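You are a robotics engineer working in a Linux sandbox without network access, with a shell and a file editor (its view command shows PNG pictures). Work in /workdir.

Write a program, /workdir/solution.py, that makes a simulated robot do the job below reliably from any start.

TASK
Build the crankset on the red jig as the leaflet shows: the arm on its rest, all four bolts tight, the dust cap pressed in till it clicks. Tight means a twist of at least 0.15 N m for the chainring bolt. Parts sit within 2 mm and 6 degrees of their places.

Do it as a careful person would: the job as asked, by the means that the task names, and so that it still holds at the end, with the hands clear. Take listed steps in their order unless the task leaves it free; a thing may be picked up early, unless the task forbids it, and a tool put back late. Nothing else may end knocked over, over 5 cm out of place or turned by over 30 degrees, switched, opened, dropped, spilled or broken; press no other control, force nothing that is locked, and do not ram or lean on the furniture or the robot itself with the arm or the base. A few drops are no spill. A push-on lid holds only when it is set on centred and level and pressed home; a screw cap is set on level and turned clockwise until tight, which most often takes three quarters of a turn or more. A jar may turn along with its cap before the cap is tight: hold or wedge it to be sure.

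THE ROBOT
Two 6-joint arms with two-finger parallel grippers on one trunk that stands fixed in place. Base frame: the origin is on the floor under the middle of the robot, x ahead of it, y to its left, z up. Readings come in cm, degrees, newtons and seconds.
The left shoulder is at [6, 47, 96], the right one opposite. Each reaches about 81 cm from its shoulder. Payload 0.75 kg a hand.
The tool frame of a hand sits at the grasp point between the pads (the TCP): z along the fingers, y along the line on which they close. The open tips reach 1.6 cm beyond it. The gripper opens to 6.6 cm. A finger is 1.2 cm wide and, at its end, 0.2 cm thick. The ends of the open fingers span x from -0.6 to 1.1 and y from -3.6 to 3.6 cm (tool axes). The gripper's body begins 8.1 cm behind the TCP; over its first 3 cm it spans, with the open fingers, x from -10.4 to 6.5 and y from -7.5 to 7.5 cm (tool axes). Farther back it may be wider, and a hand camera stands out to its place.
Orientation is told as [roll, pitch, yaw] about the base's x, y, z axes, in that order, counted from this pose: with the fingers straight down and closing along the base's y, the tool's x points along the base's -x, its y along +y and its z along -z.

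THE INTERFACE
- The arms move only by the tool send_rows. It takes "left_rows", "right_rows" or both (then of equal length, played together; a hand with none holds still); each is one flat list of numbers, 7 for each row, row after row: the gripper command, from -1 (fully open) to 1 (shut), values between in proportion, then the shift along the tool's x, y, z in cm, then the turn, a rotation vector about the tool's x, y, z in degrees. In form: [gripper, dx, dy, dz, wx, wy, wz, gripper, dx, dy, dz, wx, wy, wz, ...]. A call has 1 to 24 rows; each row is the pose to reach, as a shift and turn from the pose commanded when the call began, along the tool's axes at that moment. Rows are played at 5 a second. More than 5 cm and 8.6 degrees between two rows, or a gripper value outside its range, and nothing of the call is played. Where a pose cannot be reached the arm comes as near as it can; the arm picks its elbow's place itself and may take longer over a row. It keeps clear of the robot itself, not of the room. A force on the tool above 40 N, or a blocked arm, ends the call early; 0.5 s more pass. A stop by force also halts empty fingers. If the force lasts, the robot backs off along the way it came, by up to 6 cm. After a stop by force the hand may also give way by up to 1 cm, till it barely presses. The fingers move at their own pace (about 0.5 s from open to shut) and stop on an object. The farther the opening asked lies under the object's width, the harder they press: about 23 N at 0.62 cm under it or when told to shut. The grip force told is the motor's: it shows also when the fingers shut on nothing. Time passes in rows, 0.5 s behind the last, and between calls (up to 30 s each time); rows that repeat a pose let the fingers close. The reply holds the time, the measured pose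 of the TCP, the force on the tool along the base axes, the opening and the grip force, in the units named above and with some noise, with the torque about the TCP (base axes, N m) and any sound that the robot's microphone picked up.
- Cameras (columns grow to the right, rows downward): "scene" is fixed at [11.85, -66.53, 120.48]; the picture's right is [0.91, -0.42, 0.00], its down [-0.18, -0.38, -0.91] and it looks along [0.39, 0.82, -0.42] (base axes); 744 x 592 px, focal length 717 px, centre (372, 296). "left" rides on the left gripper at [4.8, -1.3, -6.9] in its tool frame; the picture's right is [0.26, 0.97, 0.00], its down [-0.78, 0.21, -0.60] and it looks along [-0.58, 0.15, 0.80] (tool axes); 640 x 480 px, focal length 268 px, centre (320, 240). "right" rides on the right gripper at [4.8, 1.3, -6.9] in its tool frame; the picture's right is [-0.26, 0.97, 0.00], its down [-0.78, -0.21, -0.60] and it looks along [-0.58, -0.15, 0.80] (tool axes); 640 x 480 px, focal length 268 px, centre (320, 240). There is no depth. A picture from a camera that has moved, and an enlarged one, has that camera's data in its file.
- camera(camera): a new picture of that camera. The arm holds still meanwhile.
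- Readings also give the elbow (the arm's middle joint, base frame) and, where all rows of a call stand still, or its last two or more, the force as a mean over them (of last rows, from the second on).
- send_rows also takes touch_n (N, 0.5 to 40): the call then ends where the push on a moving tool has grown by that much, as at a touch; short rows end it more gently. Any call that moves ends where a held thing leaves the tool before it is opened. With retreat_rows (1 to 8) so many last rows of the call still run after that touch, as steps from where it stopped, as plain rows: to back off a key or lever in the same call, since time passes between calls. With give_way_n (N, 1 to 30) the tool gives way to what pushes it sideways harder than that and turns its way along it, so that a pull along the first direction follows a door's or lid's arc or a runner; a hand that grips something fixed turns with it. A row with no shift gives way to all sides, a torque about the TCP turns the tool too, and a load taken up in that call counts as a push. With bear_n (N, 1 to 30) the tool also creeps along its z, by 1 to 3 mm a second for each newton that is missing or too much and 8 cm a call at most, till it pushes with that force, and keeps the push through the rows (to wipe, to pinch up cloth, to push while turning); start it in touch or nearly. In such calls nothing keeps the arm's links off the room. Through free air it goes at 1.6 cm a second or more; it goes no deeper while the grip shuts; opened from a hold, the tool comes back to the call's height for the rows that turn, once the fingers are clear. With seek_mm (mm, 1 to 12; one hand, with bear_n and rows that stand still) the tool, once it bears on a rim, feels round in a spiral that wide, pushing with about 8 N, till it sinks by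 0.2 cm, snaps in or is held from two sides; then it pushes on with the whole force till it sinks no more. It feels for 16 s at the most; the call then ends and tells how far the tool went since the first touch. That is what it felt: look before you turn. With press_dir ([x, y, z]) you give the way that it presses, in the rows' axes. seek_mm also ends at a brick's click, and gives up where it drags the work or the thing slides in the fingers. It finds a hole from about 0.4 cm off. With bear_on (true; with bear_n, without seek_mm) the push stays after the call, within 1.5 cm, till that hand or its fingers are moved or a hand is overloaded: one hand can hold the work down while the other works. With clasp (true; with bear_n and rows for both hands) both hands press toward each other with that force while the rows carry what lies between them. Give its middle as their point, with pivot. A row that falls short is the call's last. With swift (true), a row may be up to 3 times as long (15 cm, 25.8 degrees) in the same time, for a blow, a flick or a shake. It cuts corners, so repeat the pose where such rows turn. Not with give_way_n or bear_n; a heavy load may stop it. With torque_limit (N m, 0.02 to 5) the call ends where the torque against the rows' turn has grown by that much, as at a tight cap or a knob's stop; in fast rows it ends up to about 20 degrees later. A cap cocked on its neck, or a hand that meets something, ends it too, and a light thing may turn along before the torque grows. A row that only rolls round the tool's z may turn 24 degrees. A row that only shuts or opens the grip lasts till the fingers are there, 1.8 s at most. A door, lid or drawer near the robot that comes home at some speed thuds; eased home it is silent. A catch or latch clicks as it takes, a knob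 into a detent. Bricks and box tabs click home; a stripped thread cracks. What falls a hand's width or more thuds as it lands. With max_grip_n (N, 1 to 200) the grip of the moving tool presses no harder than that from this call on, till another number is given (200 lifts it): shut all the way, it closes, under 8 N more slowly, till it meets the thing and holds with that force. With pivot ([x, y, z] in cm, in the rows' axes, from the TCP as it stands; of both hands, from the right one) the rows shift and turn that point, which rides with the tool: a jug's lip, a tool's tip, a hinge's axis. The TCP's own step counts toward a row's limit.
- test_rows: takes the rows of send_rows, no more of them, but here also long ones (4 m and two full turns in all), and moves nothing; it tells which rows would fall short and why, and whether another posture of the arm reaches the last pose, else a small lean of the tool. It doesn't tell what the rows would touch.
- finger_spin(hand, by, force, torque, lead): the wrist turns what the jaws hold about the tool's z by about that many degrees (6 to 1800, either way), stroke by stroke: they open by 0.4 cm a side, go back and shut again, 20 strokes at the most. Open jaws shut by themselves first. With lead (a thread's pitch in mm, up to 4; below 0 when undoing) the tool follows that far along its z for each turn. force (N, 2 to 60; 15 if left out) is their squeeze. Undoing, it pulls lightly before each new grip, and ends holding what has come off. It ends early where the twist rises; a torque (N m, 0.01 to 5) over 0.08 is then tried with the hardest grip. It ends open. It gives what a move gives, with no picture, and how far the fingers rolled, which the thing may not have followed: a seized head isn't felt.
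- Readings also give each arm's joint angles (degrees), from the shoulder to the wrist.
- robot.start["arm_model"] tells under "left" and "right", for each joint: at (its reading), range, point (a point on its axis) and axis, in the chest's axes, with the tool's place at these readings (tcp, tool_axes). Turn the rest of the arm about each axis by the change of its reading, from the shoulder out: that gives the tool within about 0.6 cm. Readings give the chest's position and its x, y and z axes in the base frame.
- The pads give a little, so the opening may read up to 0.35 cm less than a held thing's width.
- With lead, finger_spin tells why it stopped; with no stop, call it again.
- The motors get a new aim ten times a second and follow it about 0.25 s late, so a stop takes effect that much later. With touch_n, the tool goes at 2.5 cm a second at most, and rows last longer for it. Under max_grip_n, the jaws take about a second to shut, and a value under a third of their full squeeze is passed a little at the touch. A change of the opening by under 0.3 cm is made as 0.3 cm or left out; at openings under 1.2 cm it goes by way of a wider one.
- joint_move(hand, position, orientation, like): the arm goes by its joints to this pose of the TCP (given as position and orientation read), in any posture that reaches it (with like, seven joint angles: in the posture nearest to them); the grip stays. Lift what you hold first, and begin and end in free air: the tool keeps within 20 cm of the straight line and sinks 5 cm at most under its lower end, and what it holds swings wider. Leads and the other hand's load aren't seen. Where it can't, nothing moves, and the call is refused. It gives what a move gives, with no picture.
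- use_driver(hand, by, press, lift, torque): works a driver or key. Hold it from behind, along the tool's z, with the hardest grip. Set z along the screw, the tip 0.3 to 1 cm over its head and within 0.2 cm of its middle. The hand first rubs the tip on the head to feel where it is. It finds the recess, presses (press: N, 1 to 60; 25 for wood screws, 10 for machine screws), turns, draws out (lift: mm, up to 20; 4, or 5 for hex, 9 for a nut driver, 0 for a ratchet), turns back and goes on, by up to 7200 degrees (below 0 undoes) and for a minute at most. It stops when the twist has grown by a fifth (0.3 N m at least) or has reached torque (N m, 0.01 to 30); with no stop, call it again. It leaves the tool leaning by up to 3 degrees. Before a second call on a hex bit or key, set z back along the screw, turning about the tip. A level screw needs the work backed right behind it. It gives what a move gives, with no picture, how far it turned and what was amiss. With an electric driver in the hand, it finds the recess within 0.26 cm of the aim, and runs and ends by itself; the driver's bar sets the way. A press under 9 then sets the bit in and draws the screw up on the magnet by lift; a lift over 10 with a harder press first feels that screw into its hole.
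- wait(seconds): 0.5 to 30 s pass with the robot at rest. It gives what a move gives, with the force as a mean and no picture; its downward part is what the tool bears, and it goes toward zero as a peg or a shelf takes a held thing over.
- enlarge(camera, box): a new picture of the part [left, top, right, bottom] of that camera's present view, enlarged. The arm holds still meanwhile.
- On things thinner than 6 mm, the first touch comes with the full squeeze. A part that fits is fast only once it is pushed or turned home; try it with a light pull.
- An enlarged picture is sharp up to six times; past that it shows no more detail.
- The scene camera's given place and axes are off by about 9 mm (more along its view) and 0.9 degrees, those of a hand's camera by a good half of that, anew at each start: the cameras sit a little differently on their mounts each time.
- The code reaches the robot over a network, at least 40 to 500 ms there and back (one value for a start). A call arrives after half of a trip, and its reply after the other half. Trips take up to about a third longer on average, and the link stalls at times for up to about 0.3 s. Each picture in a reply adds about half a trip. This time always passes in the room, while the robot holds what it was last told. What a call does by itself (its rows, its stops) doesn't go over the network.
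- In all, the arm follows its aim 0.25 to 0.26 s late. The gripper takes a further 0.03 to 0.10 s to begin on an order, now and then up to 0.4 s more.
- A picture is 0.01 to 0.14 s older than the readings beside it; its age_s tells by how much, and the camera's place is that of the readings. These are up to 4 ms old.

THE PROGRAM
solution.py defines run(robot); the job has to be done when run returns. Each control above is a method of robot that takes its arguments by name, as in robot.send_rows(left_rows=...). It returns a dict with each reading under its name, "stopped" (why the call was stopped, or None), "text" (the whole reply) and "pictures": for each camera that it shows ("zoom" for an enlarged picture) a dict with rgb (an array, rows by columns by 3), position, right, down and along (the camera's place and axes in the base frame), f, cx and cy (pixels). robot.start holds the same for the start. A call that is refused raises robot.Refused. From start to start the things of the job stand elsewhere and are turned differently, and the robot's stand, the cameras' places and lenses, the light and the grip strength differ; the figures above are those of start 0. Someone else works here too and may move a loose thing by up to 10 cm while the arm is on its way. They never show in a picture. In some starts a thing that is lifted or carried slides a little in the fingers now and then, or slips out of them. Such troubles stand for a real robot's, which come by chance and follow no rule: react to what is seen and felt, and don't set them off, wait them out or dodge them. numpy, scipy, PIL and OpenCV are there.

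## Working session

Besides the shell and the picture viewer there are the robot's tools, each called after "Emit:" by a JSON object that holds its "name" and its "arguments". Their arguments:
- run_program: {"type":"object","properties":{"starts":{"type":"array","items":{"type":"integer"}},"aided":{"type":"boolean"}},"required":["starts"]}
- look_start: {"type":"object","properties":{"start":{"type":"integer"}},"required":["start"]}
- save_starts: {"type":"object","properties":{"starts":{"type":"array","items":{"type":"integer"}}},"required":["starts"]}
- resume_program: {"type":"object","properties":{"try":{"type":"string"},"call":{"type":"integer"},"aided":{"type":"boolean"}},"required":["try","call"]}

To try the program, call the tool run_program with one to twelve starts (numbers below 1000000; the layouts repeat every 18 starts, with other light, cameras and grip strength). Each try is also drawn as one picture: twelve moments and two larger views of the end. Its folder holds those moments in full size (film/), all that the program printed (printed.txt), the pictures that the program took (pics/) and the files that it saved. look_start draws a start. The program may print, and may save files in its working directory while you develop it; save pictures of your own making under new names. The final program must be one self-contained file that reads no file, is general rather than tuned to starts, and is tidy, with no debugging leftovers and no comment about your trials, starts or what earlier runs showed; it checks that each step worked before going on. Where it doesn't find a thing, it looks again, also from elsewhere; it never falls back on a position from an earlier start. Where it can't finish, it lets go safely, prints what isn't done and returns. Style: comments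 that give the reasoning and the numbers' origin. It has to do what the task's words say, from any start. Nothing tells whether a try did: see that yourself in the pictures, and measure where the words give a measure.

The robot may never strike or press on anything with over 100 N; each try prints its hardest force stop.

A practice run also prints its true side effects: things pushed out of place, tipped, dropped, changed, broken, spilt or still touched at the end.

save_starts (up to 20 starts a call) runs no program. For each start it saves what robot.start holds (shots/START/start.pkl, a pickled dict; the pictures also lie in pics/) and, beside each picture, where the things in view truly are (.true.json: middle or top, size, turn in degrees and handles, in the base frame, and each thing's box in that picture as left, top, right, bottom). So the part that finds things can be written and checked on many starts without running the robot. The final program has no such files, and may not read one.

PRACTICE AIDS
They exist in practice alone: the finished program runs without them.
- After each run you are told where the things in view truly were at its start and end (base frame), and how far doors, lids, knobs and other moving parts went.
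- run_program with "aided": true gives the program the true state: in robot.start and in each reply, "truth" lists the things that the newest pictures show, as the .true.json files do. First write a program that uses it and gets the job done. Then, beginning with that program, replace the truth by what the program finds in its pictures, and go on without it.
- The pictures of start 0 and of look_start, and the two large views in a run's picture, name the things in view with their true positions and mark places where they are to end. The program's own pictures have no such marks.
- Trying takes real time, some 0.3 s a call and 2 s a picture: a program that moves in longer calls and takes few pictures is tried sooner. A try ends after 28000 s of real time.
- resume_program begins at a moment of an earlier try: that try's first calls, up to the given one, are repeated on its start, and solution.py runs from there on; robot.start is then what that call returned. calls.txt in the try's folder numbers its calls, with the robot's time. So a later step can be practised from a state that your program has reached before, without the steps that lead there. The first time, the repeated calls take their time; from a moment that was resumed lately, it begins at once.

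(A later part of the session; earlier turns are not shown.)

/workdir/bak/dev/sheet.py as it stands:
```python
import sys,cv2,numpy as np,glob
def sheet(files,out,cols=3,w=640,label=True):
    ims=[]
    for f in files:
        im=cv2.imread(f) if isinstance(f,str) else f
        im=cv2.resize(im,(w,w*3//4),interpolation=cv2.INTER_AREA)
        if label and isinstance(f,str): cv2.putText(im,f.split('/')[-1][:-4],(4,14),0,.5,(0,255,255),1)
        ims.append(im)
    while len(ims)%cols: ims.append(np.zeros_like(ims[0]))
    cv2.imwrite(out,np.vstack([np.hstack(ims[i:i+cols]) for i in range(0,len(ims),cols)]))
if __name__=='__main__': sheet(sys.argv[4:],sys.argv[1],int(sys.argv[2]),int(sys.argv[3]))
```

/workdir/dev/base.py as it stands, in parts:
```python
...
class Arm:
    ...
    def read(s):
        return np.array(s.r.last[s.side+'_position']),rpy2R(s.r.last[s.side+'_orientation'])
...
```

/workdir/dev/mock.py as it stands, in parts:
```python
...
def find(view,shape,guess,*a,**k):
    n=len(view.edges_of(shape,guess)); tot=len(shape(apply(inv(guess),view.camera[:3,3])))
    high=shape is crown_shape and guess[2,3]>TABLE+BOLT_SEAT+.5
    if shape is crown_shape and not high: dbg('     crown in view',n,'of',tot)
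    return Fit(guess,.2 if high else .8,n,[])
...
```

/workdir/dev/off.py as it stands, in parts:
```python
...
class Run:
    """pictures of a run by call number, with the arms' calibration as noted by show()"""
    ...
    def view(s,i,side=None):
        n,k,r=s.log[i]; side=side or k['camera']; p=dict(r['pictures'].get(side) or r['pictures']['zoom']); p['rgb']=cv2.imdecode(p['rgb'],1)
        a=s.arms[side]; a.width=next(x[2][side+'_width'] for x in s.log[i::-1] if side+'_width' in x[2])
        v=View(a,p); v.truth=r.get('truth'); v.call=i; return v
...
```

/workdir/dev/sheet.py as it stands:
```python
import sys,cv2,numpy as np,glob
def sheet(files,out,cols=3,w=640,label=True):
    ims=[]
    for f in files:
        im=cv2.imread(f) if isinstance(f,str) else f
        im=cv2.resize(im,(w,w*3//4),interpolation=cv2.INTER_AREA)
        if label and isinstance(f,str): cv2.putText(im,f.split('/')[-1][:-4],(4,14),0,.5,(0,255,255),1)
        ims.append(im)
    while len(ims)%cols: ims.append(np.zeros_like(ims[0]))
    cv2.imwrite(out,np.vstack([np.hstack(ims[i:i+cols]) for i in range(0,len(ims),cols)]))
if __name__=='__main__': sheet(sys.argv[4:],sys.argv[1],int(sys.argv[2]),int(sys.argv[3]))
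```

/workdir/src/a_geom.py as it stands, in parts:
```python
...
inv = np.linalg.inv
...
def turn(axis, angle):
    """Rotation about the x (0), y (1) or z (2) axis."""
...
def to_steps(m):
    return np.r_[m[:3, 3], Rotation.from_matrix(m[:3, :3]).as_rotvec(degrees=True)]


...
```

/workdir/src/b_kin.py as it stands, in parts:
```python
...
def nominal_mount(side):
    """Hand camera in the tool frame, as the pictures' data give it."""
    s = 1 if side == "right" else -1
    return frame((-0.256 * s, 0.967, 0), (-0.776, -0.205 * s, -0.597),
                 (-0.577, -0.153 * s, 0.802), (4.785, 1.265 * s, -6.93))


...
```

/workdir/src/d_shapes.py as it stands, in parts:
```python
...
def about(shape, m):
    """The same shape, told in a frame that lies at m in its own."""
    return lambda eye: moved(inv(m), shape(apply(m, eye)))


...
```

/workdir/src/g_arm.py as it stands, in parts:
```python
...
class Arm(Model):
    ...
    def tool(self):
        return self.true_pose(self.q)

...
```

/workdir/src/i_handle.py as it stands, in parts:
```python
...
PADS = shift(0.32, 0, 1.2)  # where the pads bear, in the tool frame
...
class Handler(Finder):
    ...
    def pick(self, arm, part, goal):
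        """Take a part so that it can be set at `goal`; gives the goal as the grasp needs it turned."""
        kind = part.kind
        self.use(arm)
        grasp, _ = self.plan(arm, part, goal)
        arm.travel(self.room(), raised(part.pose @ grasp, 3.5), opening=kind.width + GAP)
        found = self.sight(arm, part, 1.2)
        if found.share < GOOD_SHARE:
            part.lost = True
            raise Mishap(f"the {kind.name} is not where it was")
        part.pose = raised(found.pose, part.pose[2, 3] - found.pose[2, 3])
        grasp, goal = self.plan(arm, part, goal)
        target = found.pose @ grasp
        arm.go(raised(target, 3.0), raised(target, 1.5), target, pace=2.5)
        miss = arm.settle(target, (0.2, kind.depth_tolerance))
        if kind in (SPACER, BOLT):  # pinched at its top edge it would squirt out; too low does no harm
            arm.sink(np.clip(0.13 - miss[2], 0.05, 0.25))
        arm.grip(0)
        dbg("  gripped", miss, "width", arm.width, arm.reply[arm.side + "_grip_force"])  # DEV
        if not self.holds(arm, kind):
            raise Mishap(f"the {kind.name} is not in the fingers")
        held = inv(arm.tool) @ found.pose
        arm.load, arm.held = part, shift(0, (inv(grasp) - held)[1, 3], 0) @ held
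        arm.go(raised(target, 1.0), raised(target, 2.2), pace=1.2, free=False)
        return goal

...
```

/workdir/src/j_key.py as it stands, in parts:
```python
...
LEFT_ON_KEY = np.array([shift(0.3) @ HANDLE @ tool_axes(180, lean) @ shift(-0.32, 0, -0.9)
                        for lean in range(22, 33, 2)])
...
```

```bash
cd /workdir; sed -i 's/np.clip(0.13 - miss\[2\], 0.05, 0.25)/np.clip(0.13 - miss[2], 0.05, 0.4)/' src/i_handle.py; grep -n "class Run" -A22 dev/off.py; grep -n "def show" -A14 dev/log.py
```

```text
86:class Run:
87-    """pictures of a run by call number, with the arms' calibration as noted by show()"""
88-    def __init__(s,d):
89-        d=d if d.startswith('/') else '/workdir/runs/'+d
90-        s.log=loadlog(d); s.notes=pickle.load(open(d+'/notes.pkl','rb')); s.shows=[n for n in s.notes if n[0]=='show']; s.arms={k:Model(k) for k in('left','right')}
91-        for n in s.shows: a=s.arms[n[3]]; a.set_offsets(n[4]); a.mount,a.gains=n[5],n[6]; a.base=n[8] if len(n)>8 else a.base
92-        s.pics=[i for i,(n,k,r) in enumerate(s.log) if r['pictures']]
93-    def view(s,i,side=None):
94-        n,k,r=s.log[i]; side=side or k['camera']; p=dict(r['pictures'].get(side) or r['pictures']['zoom']); p['rgb']=cv2.imdecode(p['rgb'],1)
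95-        a=s.arms[side]; a.width=next(x[2][side+'_width'] for x in s.log[i::-1] if side+'_width' in x[2])
96-        v=View(a,p); v.truth=r.get('truth'); v.call=i; return v
97-def dbg(*a): pass
98-def show(*a): pass
99-import json
100-def layout(k):
101-    T=json.load(open(f'/workdir/shots/{k}/pics/000_scene.true.json'))['things']
102-    b=np.array([t['centre'] for t in T if t['name']=='chainring bolt']); s=np.array([t['centre'] for t in T if t['name']=='chainring spacer']); c=[t for t in T if t['name']=='crank'][0]
103-    d=s[np.argmin(s[:,1])]-s[np.argmax(s[:,1])]; yaw=np.degrees(np.arctan2(d[1],d[0]))
104-    B=flat(*b.mean(0)[:2],74,yaw)@shift(12.1,5.7); return T,B
105-JIGS={0:(58.2,27),1:(52.8,21.5),2:(57.7,27.8),3:(53.6,22.5),4:(53,12),5:(47.1,27.6),6:(49.6,6),7:(47.3,15.5),8:(63,11.4),9:(49.6,11.7),10:(53.3,6.5),11:(48.6,16.8),12:(48.2,5),13:(49.4,17.2),14:(58.8,20.8),15:(59.2,21.8),16:(49.1,13.2),17:(57.5,21.3)}
106-def overview(k):
107-    R=Run(f'020_start{k}'); T,_=layout(k); O=[n for n in R.shows if n[1]=='over']
108-    return R,T,O[0][7][0],O[-1][7][0]
28:def show(name,v,*items):
29-    im=canvas(v)
30-    for (shape,pose),col in zip(items,((0,255,255),(255,255,0),(255,0,255),(0,255,0),(0,0,255))*3):
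31-        e=v.edges_of(shape,pose)
32-        for a in v.pixels(apply(pose,e[:,:3])): cv2.circle(im,(int(a[0]*16),int(a[1]*16)),18,col,-1,cv2.LINE_AA,4)
33-    cv2.imwrite('v%04d_%s.jpg'%(ROBOT.n,name),im)
34-    ROBOT.notes.append(('show',name,ROBOT.n,v.arm.side,v.arm.offsets,v.arm.mount,v.arm.gains,[p for s,p in items],v.arm.base))
```

```bash
cd /workdir; cat > /tmp/t.py <<'E'
exec(open('/workdir/dev/off.py').read())
d=sys.argv[1]; R=Run(d); rng=np.random.default_rng(1)
A=[n for n in R.shows if n[1]=='aim'][:int(sys.argv[2])]
out=[]
for n in A:
    i=n[2]-1 if R.log[n[2]-1][2]['pictures'] else n[2]
    v=R.view(i,'left'); key=n[7][0]; pads=inv(key)@v.tool@PADS
    row=[]
    for off in (0,3.5,-3.5):
        g=v.tool@PADS@turn(1,off); t=time.time()
        f=find(v,about(key_shape,pads),g,(0.005,0.005,0.005,0.6,3,0.01),count=2000)
        s=to_steps(inv(v.tool@PADS)@f.pose); row.append(f'{f.share:.2f} {s[3]:.2f},{s[4]:.2f}')
    f_,c=v.arm.lens if hasattr(v.arm,'lens') else (268,(320,240)); tip=(inv(v.camera)@key)[:3,3]
    print(d[-2:],n[2],' | '.join(row),'row %.0f'%(240+268*tip[1]/tip[2]),'%.2fs'%(time.time()-t))
E
(python3 /tmp/t.py 039_start66 4 & python3 /tmp/t.py 039_start56 8 & python3 /tmp/t.py 038_start60 7 & python3 /tmp/t.py 038_start64 7 & python3 /tmp/t.py 038_start69 6 & python3 /tmp/t.py 038_start62 6 & wait) | sort; grep -h "key reach" runs/03[89]*/dbg.txt; python3 - <<'E'
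exec(open('/workdir/dev/off.py').read())
tip=inv(LEFT_ON_KEY@nominal_mount('left'))[:,:3,3]; print(240+268*tip[:,1]/tip[:,2])
E
```

```text
56 561 0.57 -0.29,-0.09 | 0.57 -0.29,-0.09 | 0.56 -0.28,-0.09 row 36 0.48s
56 567 0.98 -0.00,0.00 | 0.98 -0.00,0.00 | 0.98 -0.00,0.00 row 36 0.28s
56 579 0.61 -0.20,-0.28 | 0.60 -0.20,-0.27 | 0.57 -0.24,-0.29 row 32 0.44s
56 585 1.00 0.00,0.00 | 1.00 0.01,0.00 | 1.00 0.00,0.00 row 32 0.32s
56 598 0.71 0.11,-0.03 | 0.71 0.11,-0.02 | 0.71 0.12,-0.03 row 32 0.36s
56 604 1.00 0.01,0.00 | 1.00 0.01,0.00 | 1.00 0.01,0.00 row 32 0.22s
56 617 0.64 -0.11,-0.01 | 0.64 -0.11,0.01 | 0.64 -0.12,-0.03 row 29 0.15s
56 623 0.98 0.01,0.00 | 0.98 0.01,0.00 | 0.98 0.01,-0.00 row 29 0.11s
60 635 0.72 -0.17,-0.17 | 0.73 -0.18,-0.16 | 0.73 -0.19,-0.17 row 39 0.44s
60 641 0.98 0.01,0.00 | 0.98 0.01,0.00 | 0.98 0.01,-0.00 row 39 0.31s
60 653 0.61 -0.06,-0.32 | 0.61 -0.06,-0.31 | 0.62 -0.06,-0.32 row 39 0.42s
60 659 1.00 0.01,0.00 | 1.00 0.01,0.00 | 1.00 0.01,-0.00 row 40 0.28s
60 672 0.51 0.34,0.08 | 0.45 0.35,0.09 | 0.48 0.33,-0.04 row 41 0.40s
60 678 1.00 -0.01,0.00 | 1.00 -0.01,0.00 | 1.00 -0.01,0.00 row 41 0.26s
60 689 0.72 -0.09,-0.13 | 0.71 -0.09,-0.13 | 0.71 -0.10,-0.14 row 39 0.17s
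62 719 0.59 -0.17,-0.03 | 0.57 -0.16,-0.03 | 0.57 -0.16,-0.04 row 29 0.35s
62 725 0.84 -0.03,-0.01 | 0.86 -0.04,-0.05 | 0.84 -0.02,0.00 row 29 0.20s
62 740 0.59 0.09,-0.06 | 0.61 0.09,-0.05 | 0.60 0.08,-0.08 row 19 0.35s
62 746 0.88 -0.01,0.00 | 0.88 -0.01,0.00 | 0.88 -0.01,0.00 row 20 0.24s
62 758 0.45 1.67,-1.09 | 0.48 1.66,-1.08 | 0.46 -0.22,0.08 row 17 0.39s
62 764 0.94 0.00,-0.03 | 0.65 -0.11,-0.62 | 0.90 0.00,-0.02 row 16 0.22s
64 673 0.71 -0.08,-0.10 | 0.73 -0.34,-1.64 | 0.70 -0.08,-0.11 row 22 0.50s
64 679 0.96 -0.01,-0.00 | 0.96 -0.01,-0.00 | 0.96 -0.01,-0.00 row 22 0.33s
64 697 0.73 0.02,-0.18 | 0.73 0.02,-0.17 | 0.74 0.02,-0.18 row 21 0.50s
64 703 0.98 -0.03,0.00 | 0.98 -0.03,0.00 | 0.98 -0.03,0.00 row 21 0.34s
64 712 0.98 -0.03,0.00 | 0.98 -0.03,0.00 | 0.98 -0.03,0.00 row 22 0.27s
64 726 0.49 -0.06,0.14 | 0.47 -0.09,0.69 | 0.49 -0.06,0.15 row 25 0.36s
64 732 0.98 -0.02,0.00 | 0.98 -0.02,0.00 | 0.98 -0.02,0.00 row 25 0.20s
66 620 0.52 -0.27,-0.22 | 0.52 -0.27,-0.21 | 0.53 -0.28,-0.24 row 41 0.55s
66 626 0.46 0.42,1.91 | 0.46 0.42,1.92 | 0.46 0.43,1.91 row 42 0.29s
66 635 0.77 0.05,0.30 | 0.72 0.03,0.17 | 0.77 0.06,0.30 row 31 0.31s
66 644 0.78 0.10,0.65 | 0.90 0.28,1.50 | 0.78 0.10,0.65 row 17 0.33s
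69 573 0.69 -0.03,-0.07 | 0.69 -0.03,-0.07 | 0.69 -0.03,-0.08 row 36 0.46s
69 579 1.00 -0.02,0.00 | 1.00 -0.02,0.00 | 1.00 -0.02,0.00 row 36 0.32s
69 591 0.49 -0.07,-0.25 | 0.47 -0.07,-0.25 | 0.48 -0.08,-0.26 row 32 0.49s
69 597 1.00 -0.02,0.00 | 1.00 -0.02,0.00 | 1.00 -0.02,0.00 row 32 0.29s
69 610 0.55 -0.45,-1.56 | 0.57 -0.45,-1.49 | 0.57 -0.49,-1.63 row 35 0.33s
69 616 0.76 0.54,1.78 | 0.76 0.53,1.78 | 0.78 0.54,1.78 row 34 0.21s
[622 1431 60m]   key reach 59.872 35.814
[706 1338 71m]   key reach 62.577 27.898
[660 1294 81m]   key reach 63.515 36.636
[559 1247 58m]   key reach 59.155 35.301
[547 1102 49m]   key reach 60.74 32.487
[606 1306 49m]   key reach 60.08 36.871
[61.93 54.62 47.11 39.39 31.42 23.2 ]
```

```bash
cd /workdir; wc -l src/*.py; cat dev/mk.sh; grep -n "# DEV" src/*.py | wc -l; grep -n "def see_tip" -A48 src/j_key.py
```

```text
    92 src/a_geom.py
    87 src/b_kin.py
   329 src/c_vision.py
   331 src/d_shapes.py
   154 src/e_calib.py
    94 src/f_room.py
   391 src/g_arm.py
   218 src/h_survey.py
   306 src/i_handle.py
   325 src/j_key.py
   533 src/k_job.py
    13 src/z_run.py
  2873 total
#!/bin/bash
cd /workdir; cat src/[a-y]_*.py dev/log.py "$@" > solution.py; python3 -m py_compile solution.py
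62
121:    def see_tip(self, view):
122-        """The key sways in the fingers, about the pads."""
123-        arm = self.left
124-        pads = inv(arm.held) @ PADS
125-        found = find(view, about(key_shape, pads), view.tool @ PADS, (0.005, 0.005, 0.005, 0.5, 0.8, 0.01))
126-        dbg("  tip", found.share, to_steps(inv(view.tool @ PADS) @ found.pose))  # DEV
127-        if found.share > 0.4:
128-            arm.held = inv(view.tool) @ found.pose @ inv(pads)
129-
130-    def key_on(self, bolt):
131-        """Of the key's six poses on a bolt's head, the one from which it turns far and with ease."""
132-        arm = self.left
133-        keys = [bolt @ flat(0, 0, BOLT_LENGTH, yaw) for yaw in range(0, 360, 60)]
134-        tools = np.array([[key @ turn(2, -a) @ inv(arm.held) for a in (0, *TWIST_STEPS)] for key in keys])
135-        cost = np.maximum.accumulate(arm.strain(tools, 1.0), 1)[:, 2:] - 0.25 * TWIST_STEPS[1:]
136-        if not np.isfinite(cost.min()):
137-            raise Unreachable("the hex key does not reach a bolt")
138-        return keys[np.argmin(cost.min(1))]
139-
140-    def aim_key(self, part, spin=0.0, anew=False):
141-        """Hold the tip beside a bolt's head, away from the crank's arm; measure both in one picture."""
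142-        arm, key = self.left, self.key_on(part.pose @ turn(2, spin))
143-        back = np.clip((TIP_ROW - self.tip_row(inv(arm.held))) / ROWS_A_CM, 0, 1)
144-        sides = np.array([key @ shift(back, y, 0.6) for y in (-1.15, 1.15)])
145-        side = sides[np.argmax(clearance(self.room(part), np.zeros((1, 4)), sides).clip(0, 1.1))]
146-        arm.travel(self.room(), raised(side, 1.2) @ inv(arm.held), side @ inv(arm.held))
147-        if anew:
148-            self.look_at_load(arm, self.view_of_load(arm))
149-        view = arm.zoom(np.vstack([ball(key[:3, 3], 1.1), ball(apply(arm.tool @ arm.held, UP), 1.2)]))
150-        part.pose = self.see_head(view, part.pose)
151-        self.see_tip(view)
152-        show("aim", view, (key_shape, view.tool @ arm.held), (head_shape, part.pose), (recess_shape, part.pose))  # DEV
153-        return flat(*apply(part.pose, BOLT_LENGTH * UP),
154-                    yaw_of(key) + wrap(yaw_of(part.pose) + spin - yaw_of(key), 60))
155-
156-    def seat_key(self, part, inward):
157-        """Tap the key into a bolt's recess, 0.38 cm deep.  A picture leaves the head's place along
158-        the line of sight open; a touch on the spider beside it, 0.8 cm lower, tells that."""
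159-        arm = self.left
160-        part.pose = raised(part.pose, TABLE + BOLT_SEAT - part.pose[2, 3])
161-        self.aim_key(part, anew=True)
162-        ledge = shift(*(1.45 * inward + (SHANK_LENGTH - BOLT_LENGTH) * UP)) @ self.key_on(part.pose)
163-        arm.travel(self.room(), raised(ledge, 1.8) @ inv(arm.held))
164-        arm.go(raised(ledge, 0.7) @ inv(arm.held), pace=1.0)
165-        depth = Tapper(arm, ledge @ inv(arm.held), arm.held[:3, 3]).feel(0.4)
166-        dbg("  felt", depth, "tilt", tilt_of(arm.tool @ arm.held))  # DEV
167-        if abs(depth) > 0.5:
168-            raise Mishap("the hex key has not found the spider")
169-        part.pose = raised(part.pose, -depth)
```

```bash
cd /workdir; sed -n 1,325p src/j_key.py
```

```text
# ---------------------------------------------------------------------------------------------
# The hex key.  Only the right arm reaches its holder and only the left one the jig, so it is
# handed over: the right hand takes the handle's end from the side, the left its middle.  The left
# hand leans, so that its camera sees the tip past the handle and so that it reaches farther.
# ---------------------------------------------------------------------------------------------

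HANDLE = shift(z=HANDLE_HEIGHT)
RIGHT_ON_KEY = grasp_at(np.array([-2.3, 0, 10.45]), 0, 82)
LEFT_ON_KEY = np.array([shift(0.3) @ HANDLE @ tool_axes(180, lean) @ shift(-0.32, 0, -0.9)
                        for lean in range(22, 33, 2)])
KEY_REACH = 62 + 0.5 * np.arange(6)  # how far from the shoulder each of these turns a bolt with ease
TIP_ROW = 36  # any higher in the picture, a bolt's head is cut off; lower, the handle hides it
ROWS_A_CM = 20
MEETING = flat(32, 1, TABLE + 11, 68)  # easy for both arms, and the tip clears the crankset
KEY_OPENING = KEY.width + 2.0
# The key has 6 degrees of play either way.  Once a head is seated, its twist grows by some
# 0.005 N m a degree.  Friction and side loads blur the reading by up to 0.1 N m.
KEY_PLAY, TWIST_STEPS = 6.5, np.arange(7, 57, 7)
TWIST = 0.3  # N m, twice what is asked


class Mechanic(Handler):
    def __init__(self, robot):
        super().__init__(robot)
        self.board = self.left_to_right = None
        self.key_is_out = False

    def has_key(self, arm):
        return arm.load is not None and arm.load.kind is KEY

    def take_key(self):
        arm, stand = self.right, self.board @ KEY_STAND
        self.park(self.left)
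        if arm.bend > 0:
            self.park(arm)
            arm.bend = -1
            arm.anchor(LEVEL_HAND)
        target = stand @ RIGHT_ON_KEY
        arm.go(raised(target, 8), raised(target, 3.5), opening=KEY_OPENING)
        arm.go(raised(target, 2), raised(target, 1), target, pace=1.5)
        arm.grip(0)
        dbg("  key gripped", arm.miss(target, TIP), arm.width)  # DEV
        if not self.holds(arm, KEY):
            raise Mishap("the hex key is not in the fingers")
        arm.load, arm.held, self.key_is_out = Part(KEY, stand), inv(arm.tool) @ stand, True
        arm.go(raised(arm.tool, 2), raised(arm.tool, 6), raised(arm.tool, 10), pace=1.5, free=False)

    def see_key(self, arm, guess, spread):
        """The key's pose, as this arm's camera sees it."""
        view = arm.look()
        found = find(view, about(key_shape, HANDLE), guess @ HANDLE,
                     (spread, spread, spread, 1, 1.5, 1.5), count=1200)
        show("key", view, (key_shape, found.pose @ inv(HANDLE)))  # DEV
        dbg("  key", found.share, to_steps(inv(guess @ HANDLE) @ found.pose))  # DEV
        if found.share < 0.4:
            raise Mishap("the hex key is not to be seen")
        return found.pose @ inv(HANDLE)

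    def hold_key(self, arm, key, grasp):
        """The pads square the handle, but leave it where it is along them."""
        off = to_steps(inv(arm.tool) @ key @ grasp) * (1, 0, 1, 0, 1, 0)
        arm.held = from_steps(off) @ inv(grasp)

    def pass_key(self, giver, taker, key, grasp):
        """The taker comes along its fingers; the giver lets go only when the taker holds."""
        taker.go(key @ grasp @ shift(z=-2), key @ grasp, pace=1.5)
        taker.grip(0)
        dbg("  passed", to_steps(inv(taker.tool) @ key @ grasp), taker.width)  # DEV
        if not self.holds(taker, KEY):
            raise Mishap("the hex key was not handed over")
        self.hold_key(taker, key, grasp)
        taker.load, giver.load = giver.load, None
        giver.grip(KEY_OPENING)
        giver.go(giver.tool @ shift(z=-2), giver.tool @ shift(z=-5), pace=2, free=False)

    def tip_row(self, grasp):
        """Where in the left hand's picture the key's tip shows."""
        (f, centre), tip = self.left.lens, inv(grasp @ self.left.mount)[..., :3, 3]
        return centre[1] + f * tip[..., 1] / tip[..., 2]

    def tip_shows(self):
        """The key may swing so far in the left hand that it has to be taken anew."""
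        return 5 < self.tip_row(inv(self.left.held)) < TIP_ROW + 35

    def key_to_left(self):
        """The left hand leans as lets its camera see the tip best, or more if a bolt is far."""
        left, right = self.arms
        if not self.has_key(right):
            raise Unreachable("the hex key is not at hand")
        reach = max(left.reach(part.pose[:3, 3]) for part in self.parts if part.fitted and part.kind is BOLT)
        grasp = LEFT_ON_KEY[max(np.argmin(np.abs(self.tip_row(LEFT_ON_KEY) - TIP_ROW)),
                                np.searchsorted(KEY_REACH[:-1], reach))]
        dbg("  key reach", reach, self.tip_row(grasp))  # DEV
        right.go(MEETING @ inv(right.held))
        key = right.tool @ right.held
        left.go(raised(key @ grasp @ shift(z=-7), 3), key @ grasp @ shift(z=-7), opening=KEY_OPENING)
        key = self.see_key(left, key, 0.6)
        left.go(key @ grasp @ shift(z=-5))
        key = self.see_key(left, key, 0.15)
        self.left_to_right = right.tool @ right.held @ inv(key)
        self.pass_key(right, left, key, grasp)
        right.go(right.tool @ shift(z=-6))

    def see_head(self, view, bolt, heights=(0.0,)):
        """The pose of a bolt at one of these heights over `bolt`, x toward a corner of its recess."""
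        for spread in (0.13, 0.4):
            found = max((find(view, crown_shape, raised(bolt, z), (spread, spread, 0.01, 0.1, 0.1, 0.01))
                         for z in heights), key=lambda f: f.share)
            dbg("  crown", found.share, found.seen)  # DEV
            if found.share > 0.3 and found.seen >= 30:  # glare may wipe out much of its rim
                break
        else:
            raise Mishap("a bolt's head is not to be seen")
        poses = np.array([found.pose @ turn(2, yaw) for yaw in range(0, 60, 3)])
        scores = [likeness(view, view.edges_of(recess_shape, pose), pose[None], 1)[0] for pose in poses]
        found = fit([view], lambda eye: np.vstack([head_shape(eye), recess_shape(eye)]),
                    poses[np.argmax(scores)], (0.03, 0.03, 0.003, 0.1, 0.1, 3), (3, 2, 2))
        dbg("  head", found.share, max(scores), found.pose[:3, 3] - bolt[:3, 3], "phase", yaw_of(found.pose) % 60)  # DEV
        return flat(*found.pose[:3, 3], yaw_of(found.pose))

    def see_tip(self, view):
        """The key sways in the fingers, about the pads."""
        arm = self.left
        pads = inv(arm.held) @ PADS
        found = find(view, about(key_shape, pads), view.tool @ PADS, (0.005, 0.005, 0.005, 0.5, 0.8, 0.01))
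        dbg("  tip", found.share, to_steps(inv(view.tool @ PADS) @ found.pose))  # DEV
        if found.share > 0.4:
            arm.held = inv(view.tool) @ found.pose @ inv(pads)

    def key_on(self, bolt):
        """Of the key's six poses on a bolt's head, the one from which it turns far and with ease."""
        arm = self.left
        keys = [bolt @ flat(0, 0, BOLT_LENGTH, yaw) for yaw in range(0, 360, 60)]
        tools = np.array([[key @ turn(2, -a) @ inv(arm.held) for a in (0, *TWIST_STEPS)] for key in keys])
        cost = np.maximum.accumulate(arm.strain(tools, 1.0), 1)[:, 2:] - 0.25 * TWIST_STEPS[1:]
        if not np.isfinite(cost.min()):
            raise Unreachable("the hex key does not reach a bolt")
        return keys[np.argmin(cost.min(1))]

    def aim_key(self, part, spin=0.0, anew=False):
        """Hold the tip beside a bolt's head, away from the crank's arm; measure both in one picture."""
        arm, key = self.left, self.key_on(part.pose @ turn(2, spin))
        back = np.clip((TIP_ROW - self.tip_row(inv(arm.held))) / ROWS_A_CM, 0, 1)
        sides = np.array([key @ shift(back, y, 0.6) for y in (-1.15, 1.15)])
        side = sides[np.argmax(clearance(self.room(part), np.zeros((1, 4)), sides).clip(0, 1.1))]
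        arm.travel(self.room(), raised(side, 1.2) @ inv(arm.held), side @ inv(arm.held))
        if anew:
            self.look_at_load(arm, self.view_of_load(arm))
        view = arm.zoom(np.vstack([ball(key[:3, 3], 1.1), ball(apply(arm.tool @ arm.held, UP), 1.2)]))
        part.pose = self.see_head(view, part.pose)
        self.see_tip(view)
        show("aim", view, (key_shape, view.tool @ arm.held), (head_shape, part.pose), (recess_shape, part.pose))  # DEV
        return flat(*apply(part.pose, BOLT_LENGTH * UP),
                    yaw_of(key) + wrap(yaw_of(part.pose) + spin - yaw_of(key), 60))

    def seat_key(self, part, inward):
        """Tap the key into a bolt's recess, 0.38 cm deep.  A picture leaves the head's place along
        the line of sight open; a touch on the spider beside it, 0.8 cm lower, tells that."""
        arm = self.left
        part.pose = raised(part.pose, TABLE + BOLT_SEAT - part.pose[2, 3])
        self.aim_key(part, anew=True)
        ledge = shift(*(1.45 * inward + (SHANK_LENGTH - BOLT_LENGTH) * UP)) @ self.key_on(part.pose)
        arm.travel(self.room(), raised(ledge, 1.8) @ inv(arm.held))
        arm.go(raised(ledge, 0.7) @ inv(arm.held), pace=1.0)
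        depth = Tapper(arm, ledge @ inv(arm.held), arm.held[:3, 3]).feel(0.4)
        dbg("  felt", depth, "tilt", tilt_of(arm.tool @ arm.held))  # DEV
        if abs(depth) > 0.5:
            raise Mishap("the hex key has not found the spider")
        part.pose = raised(part.pose, -depth)
        for spin in (0, 0, 6, -6, 18, -18, 30):
            mouth = self.aim_key(part, spin)
            arm.go(raised(mouth, 0.6) @ inv(arm.held), pace=1.0)
            tapper = Tapper(arm, mouth @ inv(arm.held), arm.held[:3, 3])
            if any(tapper.tap(0.3, 0.5)[2] > 0.2 for _ in range(6)):
                return
        raise Mishap("the hex key does not go into a bolt")

    def twist_key(self):
        """Turn the seated key step by step; gives the twist reached and how far the bolt went.

        The last wrist joint bears the twist, less by the cosine of the hand's lean.  A handle that
        pries the fingers apart tells as much: that takes the grip (over 20 N) times 1 cm of pad.
        """
        arm, start, width, twists = self.left, self.left.tool, self.left.width, [0.0]
        poses = np.array([swung(start, arm.held[:3, 3], -angle, -0.25) for angle in TWIST_STEPS])
        poses = poses[np.isfinite(np.maximum.accumulate(arm.strain(poses, 0.5)))]
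        for aim in arm.commands(poses)[0]:
            arm.send([aim] * 3)
            twists.append(np.dot(arm.reply["left_ft_torque"], arm.tool[:3, 2]) / start[2, 2])
            dbg("   twist", twists[-1], "w", arm.width, "yaw", yaw_of(arm.tool @ arm.held), "lag", backward(arm.shoulder, aim)[5] - arm.q[5], -arm.miss(start, arm.held[:3, 3])[:3], TRUTH(apply(start, arm.held[:3, 3]))[:1])  # DEV
            if arm.width > width + 0.15:
                twists += [TWIST] * 2
            if np.mean(twists[-2:]) >= TWIST:
                break
        return np.mean(twists[-2:]), max(arm.miss(start, TIP)[3] - KEY_PLAY, 0)

    def draw_key(self, part):
        """Under the least twist the key binds, and would lift the crankset off the jig.  So it is
        rocked about the middle of its play as it rises, and a picture has to show it free."""
        arm, start, tip = self.left, self.left.tool, self.left.held[:3, 3]
        for middle in KEY_PLAY + np.array([0, 2, -2, 4, -4]):
            rows = ([(middle / 2, 0), (middle, 0)]
                    + [(middle + 2.5 * (-1) ** (k // 2), 0.05 * k) for k in range(12)]
                    + [(middle, 0.8), (middle, 1.1)])
            arm.send(arm.commands([swung(start, tip, *row) for row in rows])[0])
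            view = arm.zoom(ball(apply(part.pose, BOLT_LENGTH * UP), 1.7))
            down, up = (find(view, crown_shape, raised(part.pose, z), (0.06, 0.06, 0.03, 0.1, 0.1, 0.01))
                        for z in (0, arm.tool[2, 3] - start[2, 3]))
            show("out", view, (crown_shape, down.pose), (crown_shape, up.pose))  # DEV
            dbg("   out", down.share, up.share, TRUTH(part.pose[:3, 3])[:1])  # DEV
            if up.share < max(down.share, 0.35):
                return
            arm.go(swung(start, tip, middle, 0.1), pace=0.3, free=False)
        arm.load = None
        arm.grip(KEY_OPENING)
        raise Unreachable("the hex key is stuck in a bolt")

    def key_to_right(self):
        left, right = self.arms
        if not self.has_key(left):
            return
        meeting = inv(self.left_to_right) @ MEETING
        left.travel(self.room(), meeting @ inv(left.held))
        self.look_at_load(left, self.view_of_load(left))
        key = self.left_to_right @ left.tool @ left.held
        right.go(key @ RIGHT_ON_KEY @ shift(z=-5), opening=KEY_OPENING)
        self.pass_key(left, right, key, RIGHT_ON_KEY)
        key = self.see_key(left, inv(self.left_to_right) @ right.tool @ right.held, 0.15)
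        self.hold_key(right, self.left_to_right @ key, RIGHT_ON_KEY)

    def see_holder(self):
        """The right hand hides the holder from its own camera, so the left one looks from afar."""
        arm, mouth = self.left, raised(self.board @ KEY_STAND, HOLDER_DEPTH)
        distance = max(27, arm.reach(mouth[:3, 3]) - 70)  # well clear of the right hand
        arm.travel(self.room(), arm.viewpoint(self.room(), mouth[:3, 3], distance, lean=50))
        view = arm.zoom(ball(mouth[:3, 3], 4))
        found = find(view, holder_shape, mouth, (1.2, 1.2, 0.01, 0.1, 0.1, 0.01), count=2500)
        show("holder", view, (holder_shape, found.pose))  # DEV
        dbg("  holder", found.share, to_steps(inv(mouth) @ found.pose), norm(view.camera[:3, 3] - mouth[:3, 3]))  # DEV
        if found.share < 0.3:
            raise Mishap("the hex key's holder is not to be seen")
        return found.pose

    def tip_offset(self, mouth, height=0.0):
        """How far the key's tip lies beside the holder's mouth; None if it is not seen.  Both are
        measured in one picture, since the camera's hand settles by more than the hole's play."""
        view = self.left.zoom(ball(mouth[:3, 3], 4))
        holder = find(view, holder_shape, mouth, (0.4, 0.4, 0.01, 0.1, 0.1, 0.01), count=800)
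        dbg("  holder again", holder.share, (holder.pose - mouth)[:3, 3])  # DEV
        mouth = holder.pose if holder.share > 0.35 else mouth
        found = find(view, tip_shape, raised(mouth, height), (0.5, 0.5, 0.005, 1, 3, 0.5), count=1500)
        show("tip", view, (tip_shape, found.pose), (holder_shape, mouth))  # DEV
        dbg("  tip", found.share, (found.pose - mouth)[:3, 3], to_steps(inv(mouth) @ found.pose)[3:])  # DEV
        return (found.pose - mouth)[:3, 3] * (1, 1, 0) if found.share > 0.4 else None

    def return_key(self):
        """The hole leaves under 1 mm of play, and each touch swings the key a little in the
        fingers.  So the tip is set down lightly, and aimed anew from where it is seen to stand."""
        arm = self.right
        if not self.key_is_out:
            return
        if not self.has_key(arm):
            raise Unreachable("the hex key is not in the right hand")
        self.park(self.left)
        home, tip, stops = self.board @ KEY_STAND @ inv(arm.held), arm.held[:3, 3], [HOLDER_DEPTH + 0.1]

        def height():
            """Of the tip over the holder's top, which is where it has mostly been stopped."""
            return -arm.miss(home, tip)[2] - np.median(stops)

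        def goes_in():
            while arm.sink(0.35) > 0.15 and height() > -0.9:
                continue
            dbg("  key tap", height(), np.median(stops), arm.miss(home, tip))  # DEV
            return height() < -0.55

        arm.go(raised(home, 10))
        mouth = self.see_holder()
        arm.go(raised(home, HOLDER_DEPTH + 1.8), raised(home, HOLDER_DEPTH + 0.9), pace=1.5)
        offset, drop, last = self.tip_offset(mouth, height()), height(), np.zeros(3)
        # The aims circle the hole's middle, since a picture may err by as much as the play.
        for aside in polar(0.05 * np.sqrt(np.arange(16)), 137.5 * np.arange(16)):
            # Shoulder, elbow and the hand's roll move the tip; the waist's steps are too coarse.
            move = aside - (last if offset is None else offset) - drop * UP
            there, last = arm.q + arm.fine_step(tip, move, (1, 2, 5)), aside
            if not drop:  # by itself, or the lagging arm would drag the tip over the top
                arm.go(arm.true_pose(arm.q - arm.nod(0.7)))
            arm.go(*(arm.true_pose(there - arm.nod(lift)) for lift in (0.8, 0.4)), pace=0.4)
            if goes_in():
                break
            offset = self.tip_offset(mouth)
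            if offset is not None and norm(offset) < 0.2:
                if goes_in():  # it had just rubbed
                    break
                # On the hole's far rim, the dark tip cannot be told from the dark hole.
                offset += polar(0.2, self.left.bearing(mouth[:3, 3]))
            stops, drop = [*stops, height() + np.median(stops)], 0.0
        else:
            raise Mishap("the hex key does not go into its holder")
        arm.go(raised(home, HOLDER_DEPTH - 1.5), raised(home, 0.3), pace=1.0, free=False)
        dbg("  key down", arm.miss(home, tip))  # DEV
        arm.load, self.key_is_out = None, False
        arm.grip(KEY_OPENING)
        arm.go(raised(arm.tool, 3), raised(arm.tool, 6), free=False)
        offset = self.tip_offset(mouth)
        if offset is None or norm(offset) > 0.6:
            raise Unreachable("the hex key is not seen standing in its holder")

    def abandon_key(self):
        """A key that will not go back is let go with its tip on the table or the empty board."""
        for arm in filter(self.has_key, self.arms):
            self.use(arm)
            if arm is self.left:
                places, cost = self.spots(Part(BOLT, np.eye(4)), [arm])
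            else:
                places, cost = self.board @ shift(2, 0, BOARD_TOP)[None], np.zeros(1)
            tools = places[:, None] @ np.array([turn(2, a) @ inv(arm.held) for a in range(0, 360, 15)])
            cost = cost[:, None] + arm.strain(tools)
            target = tools[np.unravel_index(np.argmin(cost), cost.shape)]
            arm.go(raised(target, 9), raised(target, 2), target, pace=2)
            arm.load = None
            arm.grip(6.6)
            arm.go(arm.tool @ shift(z=-4), free=False)
```

```bash
cd /workdir; cat /tmp/t.py; cat src/z_run.py; sed -n 1,40p src/a_geom.py; grep -n "def find" -B2 -A40 src/c_vision.py | head -120
```

```text
exec(open('/workdir/dev/off.py').read())
d=sys.argv[1]; R=Run(d); rng=np.random.default_rng(1)
A=[n for n in R.shows if n[1]=='aim'][:int(sys.argv[2])]
out=[]
for n in A:
    i=n[2]-1 if R.log[n[2]-1][2]['pictures'] else n[2]
    v=R.view(i,'left'); key=n[7][0]; pads=inv(key)@v.tool@PADS
    row=[]
    for off in (0,3.5,-3.5):
        g=v.tool@PADS@turn(1,off); t=time.time()
        f=find(v,about(key_shape,pads),g,(0.005,0.005,0.005,0.6,3,0.01),count=2000)
        s=to_steps(inv(v.tool@PADS)@f.pose); row.append(f'{f.share:.2f} {s[3]:.2f},{s[4]:.2f}')
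    f_,c=v.arm.lens if hasattr(v.arm,'lens') else (268,(320,240)); tip=(inv(v.camera)@key)[:3,3]
    print(d[-2:],n[2],' | '.join(row),'row %.0f'%(240+268*tip[1]/tip[2]),'%.2fs'%(time.time()-t))
def run(robot):
    job = Job(robot)
    steps, undone = job.steps(), []
    for i, (text, vital, *step) in enumerate(steps):
        try:
            job.persist(*step)
        except Mishap as mishap:
            print(f"Giving up on {text}: {mishap}.")
            undone += [later[0] for later in steps[i:]] if vital else [text]
            if vital:
                break
    job.withdraw()
    print("Not done: " + "; ".join(undone) + "." if undone else "The crankset is built.")
import cv2
import numpy as np
from scipy.optimize import least_squares
from scipy.spatial.transform import Rotation

cv2.setNumThreads(1)

# ---------------------------------------------------------------------------------------------
# Geometry.  Lengths are in cm, angles in degrees, poses are 4 x 4 matrices.
# ---------------------------------------------------------------------------------------------

inv = np.linalg.inv
norm = np.linalg.norm
UP = np.array([0.0, 0.0, 1.0])
FINGERS_DOWN = np.diag([-1.0, 1.0, -1.0, 1.0])  # the tool at roll = pitch = yaw = 0


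def shift(x=0.0, y=0.0, z=0.0):
    m = np.eye(4)
    m[:3, 3] = x, y, z
    return m


def turn(axis, angle):
    """Rotation about the x (0), y (1) or z (2) axis."""
    c, s = np.cos(np.radians(angle)), np.sin(np.radians(angle))
    i, j = (axis + 1) % 3, (axis + 2) % 3
    m = np.eye(4)
    m[i, i], m[i, j], m[j, i], m[j, j] = c, -s, s, c
    return m


def flat(x, y, z, yaw=0.0):
    """Pose of a thing that lies level."""
    return shift(x, y, z) @ turn(2, yaw)


def from_steps(v):
    """Pose(s) from [shift, rotation vector]."""
    v = np.asarray(v, float)
289-
290-
291:def find(view, shape, guess, spread, prior_spread=None, count=500):
292-    """Search about a guess, then fit.  The shape is searched in all axes with a spread."""
293-    spread = np.asarray(spread, float)
294-    edges = view.edges_of(shape, guess)
295-    if len(edges) < 8:
296-        return Fit(guess, 0.0, len(edges), [])
297-    edges = edges[::max(1, len(edges) // 110)]
298-    coarse = 4 if view.scale(guess[:3, 3]) * spread[:2].max() > 12 else 2
299-
300-    def score(steps, stage):
301-        blur = (coarse, 2, 1)[int(3 * stage)]
302-        return (likeness(view, edges, guess @ from_steps(steps), blur)
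303-                - 0.002 * ((steps / spread) ** 2).sum(1))
304-
305-    pose = guess @ from_steps(climb(score, spread, count))
306-    return fit([view], shape, pose, spread if prior_spread is None else prior_spread,
307-               (3, 2, 2), guess)
308-
309-
310-def scan(view, shape, guess, radius, yaws=(0,), keep=3):
311-    """The likeliest level poses within `radius` of a guess, best first."""
312-    step = 2.5 / view.scale(guess[:3, 3])
313-    line = np.arange(-radius, radius + step, step)
314-    grid = np.stack(np.meshgrid(line, line), -1).reshape(-1, 2)
315-    moves = from_steps(np.c_[grid, np.zeros((len(grid), 4))])
316-    scores = []
317-    for yaw in yaws:
318-        pose = guess @ turn(2, yaw)
319-        edges = shape(apply(inv(pose), view.camera[:3, 3]))
320-        scores.append(likeness(view, edges[::max(1, len(edges) // 60)], moves @ pose, 2))
321-    scores, poses = np.array(scores), []
322-    for _ in range(keep):
323-        k, i = np.unravel_index(np.argmax(scores), scores.shape)
324-        poses.append(moves[i] @ guess @ turn(2, yaws[k]))
325-        alike = np.abs(wrap(np.array(yaws) - yaws[k])) < 45
326-        scores[np.ix_(alike, norm(grid - grid[i], axis=1) < max(0.3, 3 * step))] = -1
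327-    return poses
328-
329-
```

```bash
cd /workdir; grep -n "def view_of_load" -A50 src/i_handle.py | head -80; ls -d */ | head -30; ls -d tries/039* 2>/dev/null; for d in $(ls -d */039_start66 */039_start56 */038_start64 */038_start69 2>/dev/null); do echo $d; grep -h "^ *[0-9. ]* tip \|  tip " $d/printed.txt | head -40 | awk '{printf "%s ", $0; print ""}' | cut -c1-90 | head -30; done
```

```text
229:    def view_of_load(self, arm, *more):
230-        """A picture of the part in the fingers and of these points, as large as they allow."""
231-        kind = arm.load.kind
232-        if not self.holds(arm, kind):
233-            raise Mishap(f"the {kind.name} has slipped from the fingers")
234-        if not kind.small:
235-            return arm.look()
236-        middle = apply(arm.tool @ arm.held, kind.middle)
237-        return arm.zoom(np.vstack([ball(middle, kind.size + 0.3), *more]))
238-
239-    def set_down(self, arm, goal):
240-        """Put the part in the fingers on the table."""
241-        part = arm.load
242-        arm.travel(self.room(), raised(goal @ inv(arm.held), 1.5 + arm.table_rise))
243-        self.look_at_load(arm, self.view_of_load(arm))
244-        if part.kind.upright is BOLT and tilt_of(arm.tool @ arm.held @ inv(goal)) > 2:  # it topples at 14
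245-            arm.go(raised(goal @ inv(arm.held), 1.2 + arm.table_rise), pace=1.0)
246-        tapper = Tapper(arm, raised(goal @ inv(arm.held), arm.table_rise), arm.held[:3, 3])
247-        for _ in range(4):
248-            depth = tapper.land()[2]
249-            dbg("  down", depth, arm.table_rise, arm.reply[arm.side + "_contact_force"])  # DEV
250-            if depth < 0.2:
251-                break
252-            tapper.aim_at(raised(tapper.target, -depth))  # it has met nothing yet
253-        if part.kind.small and part.kind is part.kind.upright:
254-            arm.table_rise = np.clip((arm.tool @ arm.held - goal)[2, 3], -0.5, 0.6)
255-        self.let_go(arm)
256-        part.pose = flat(*part.pose[:2, 3], goal[2, 3], yaw_of(part.pose))
257-
258-    def insert(self, arm, goal, entry, landmark, place, aside=(0, 0, 0), ledge=None):
259-        """Bring the part in the fingers into a close fit that begins `entry` over its seat `goal`.
260-
261-        The part and a landmark (a shape at `place`) are measured in one picture, taken with the
262-        part a little `aside` where it would hide the landmark.  Pictures tell heights only within
263-        2 mm; where that will not do, the part first feels a `ledge`, a point told from the fit's
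264-        mouth.  Gives the Tapper that got it in.
265-        """
266-        kind, seat = arm.load.kind, goal
267-        for attempt, short in enumerate((0.04, 0.08, 0.0, 0.04, 0.12, -0.04)):
268-            for height in (1, 2.5, 4):  # from higher up, the crank's arm hides less of the landmark
269-                hover = shift(*aside) @ raised(seat, entry + height) @ inv(arm.held)
270-                if len(landmark(place_of(inv(place) @ hover @ arm.mount))) > 45:
271-                    break
272-            if attempt:
273-                arm.go(raised(arm.tool, 1.0), hover, pace=1.0, free=False)
274-            else:
275-                arm.travel(self.room(), raised(hover, 1.5), hover)
276-            view = self.view_of_load(arm, ball(raised(seat, entry)[:3, 3], kind.size + 0.4))
277-            self.look_at_load(arm, view)
278-            found = find(view, landmark, place, (0.08, 0.08, 0.05, 0.1, 0.1, 0.3))
279-            show("mark", view, (kind.shape, view.tool @ arm.held), (landmark, found.pose))  # DEV
__pycache__/
bak/
dev/
pics/
runs/
shots/
src/
start0/
runs/038_start64
runs/038_start69
runs/039_start56
runs/039_start66
```

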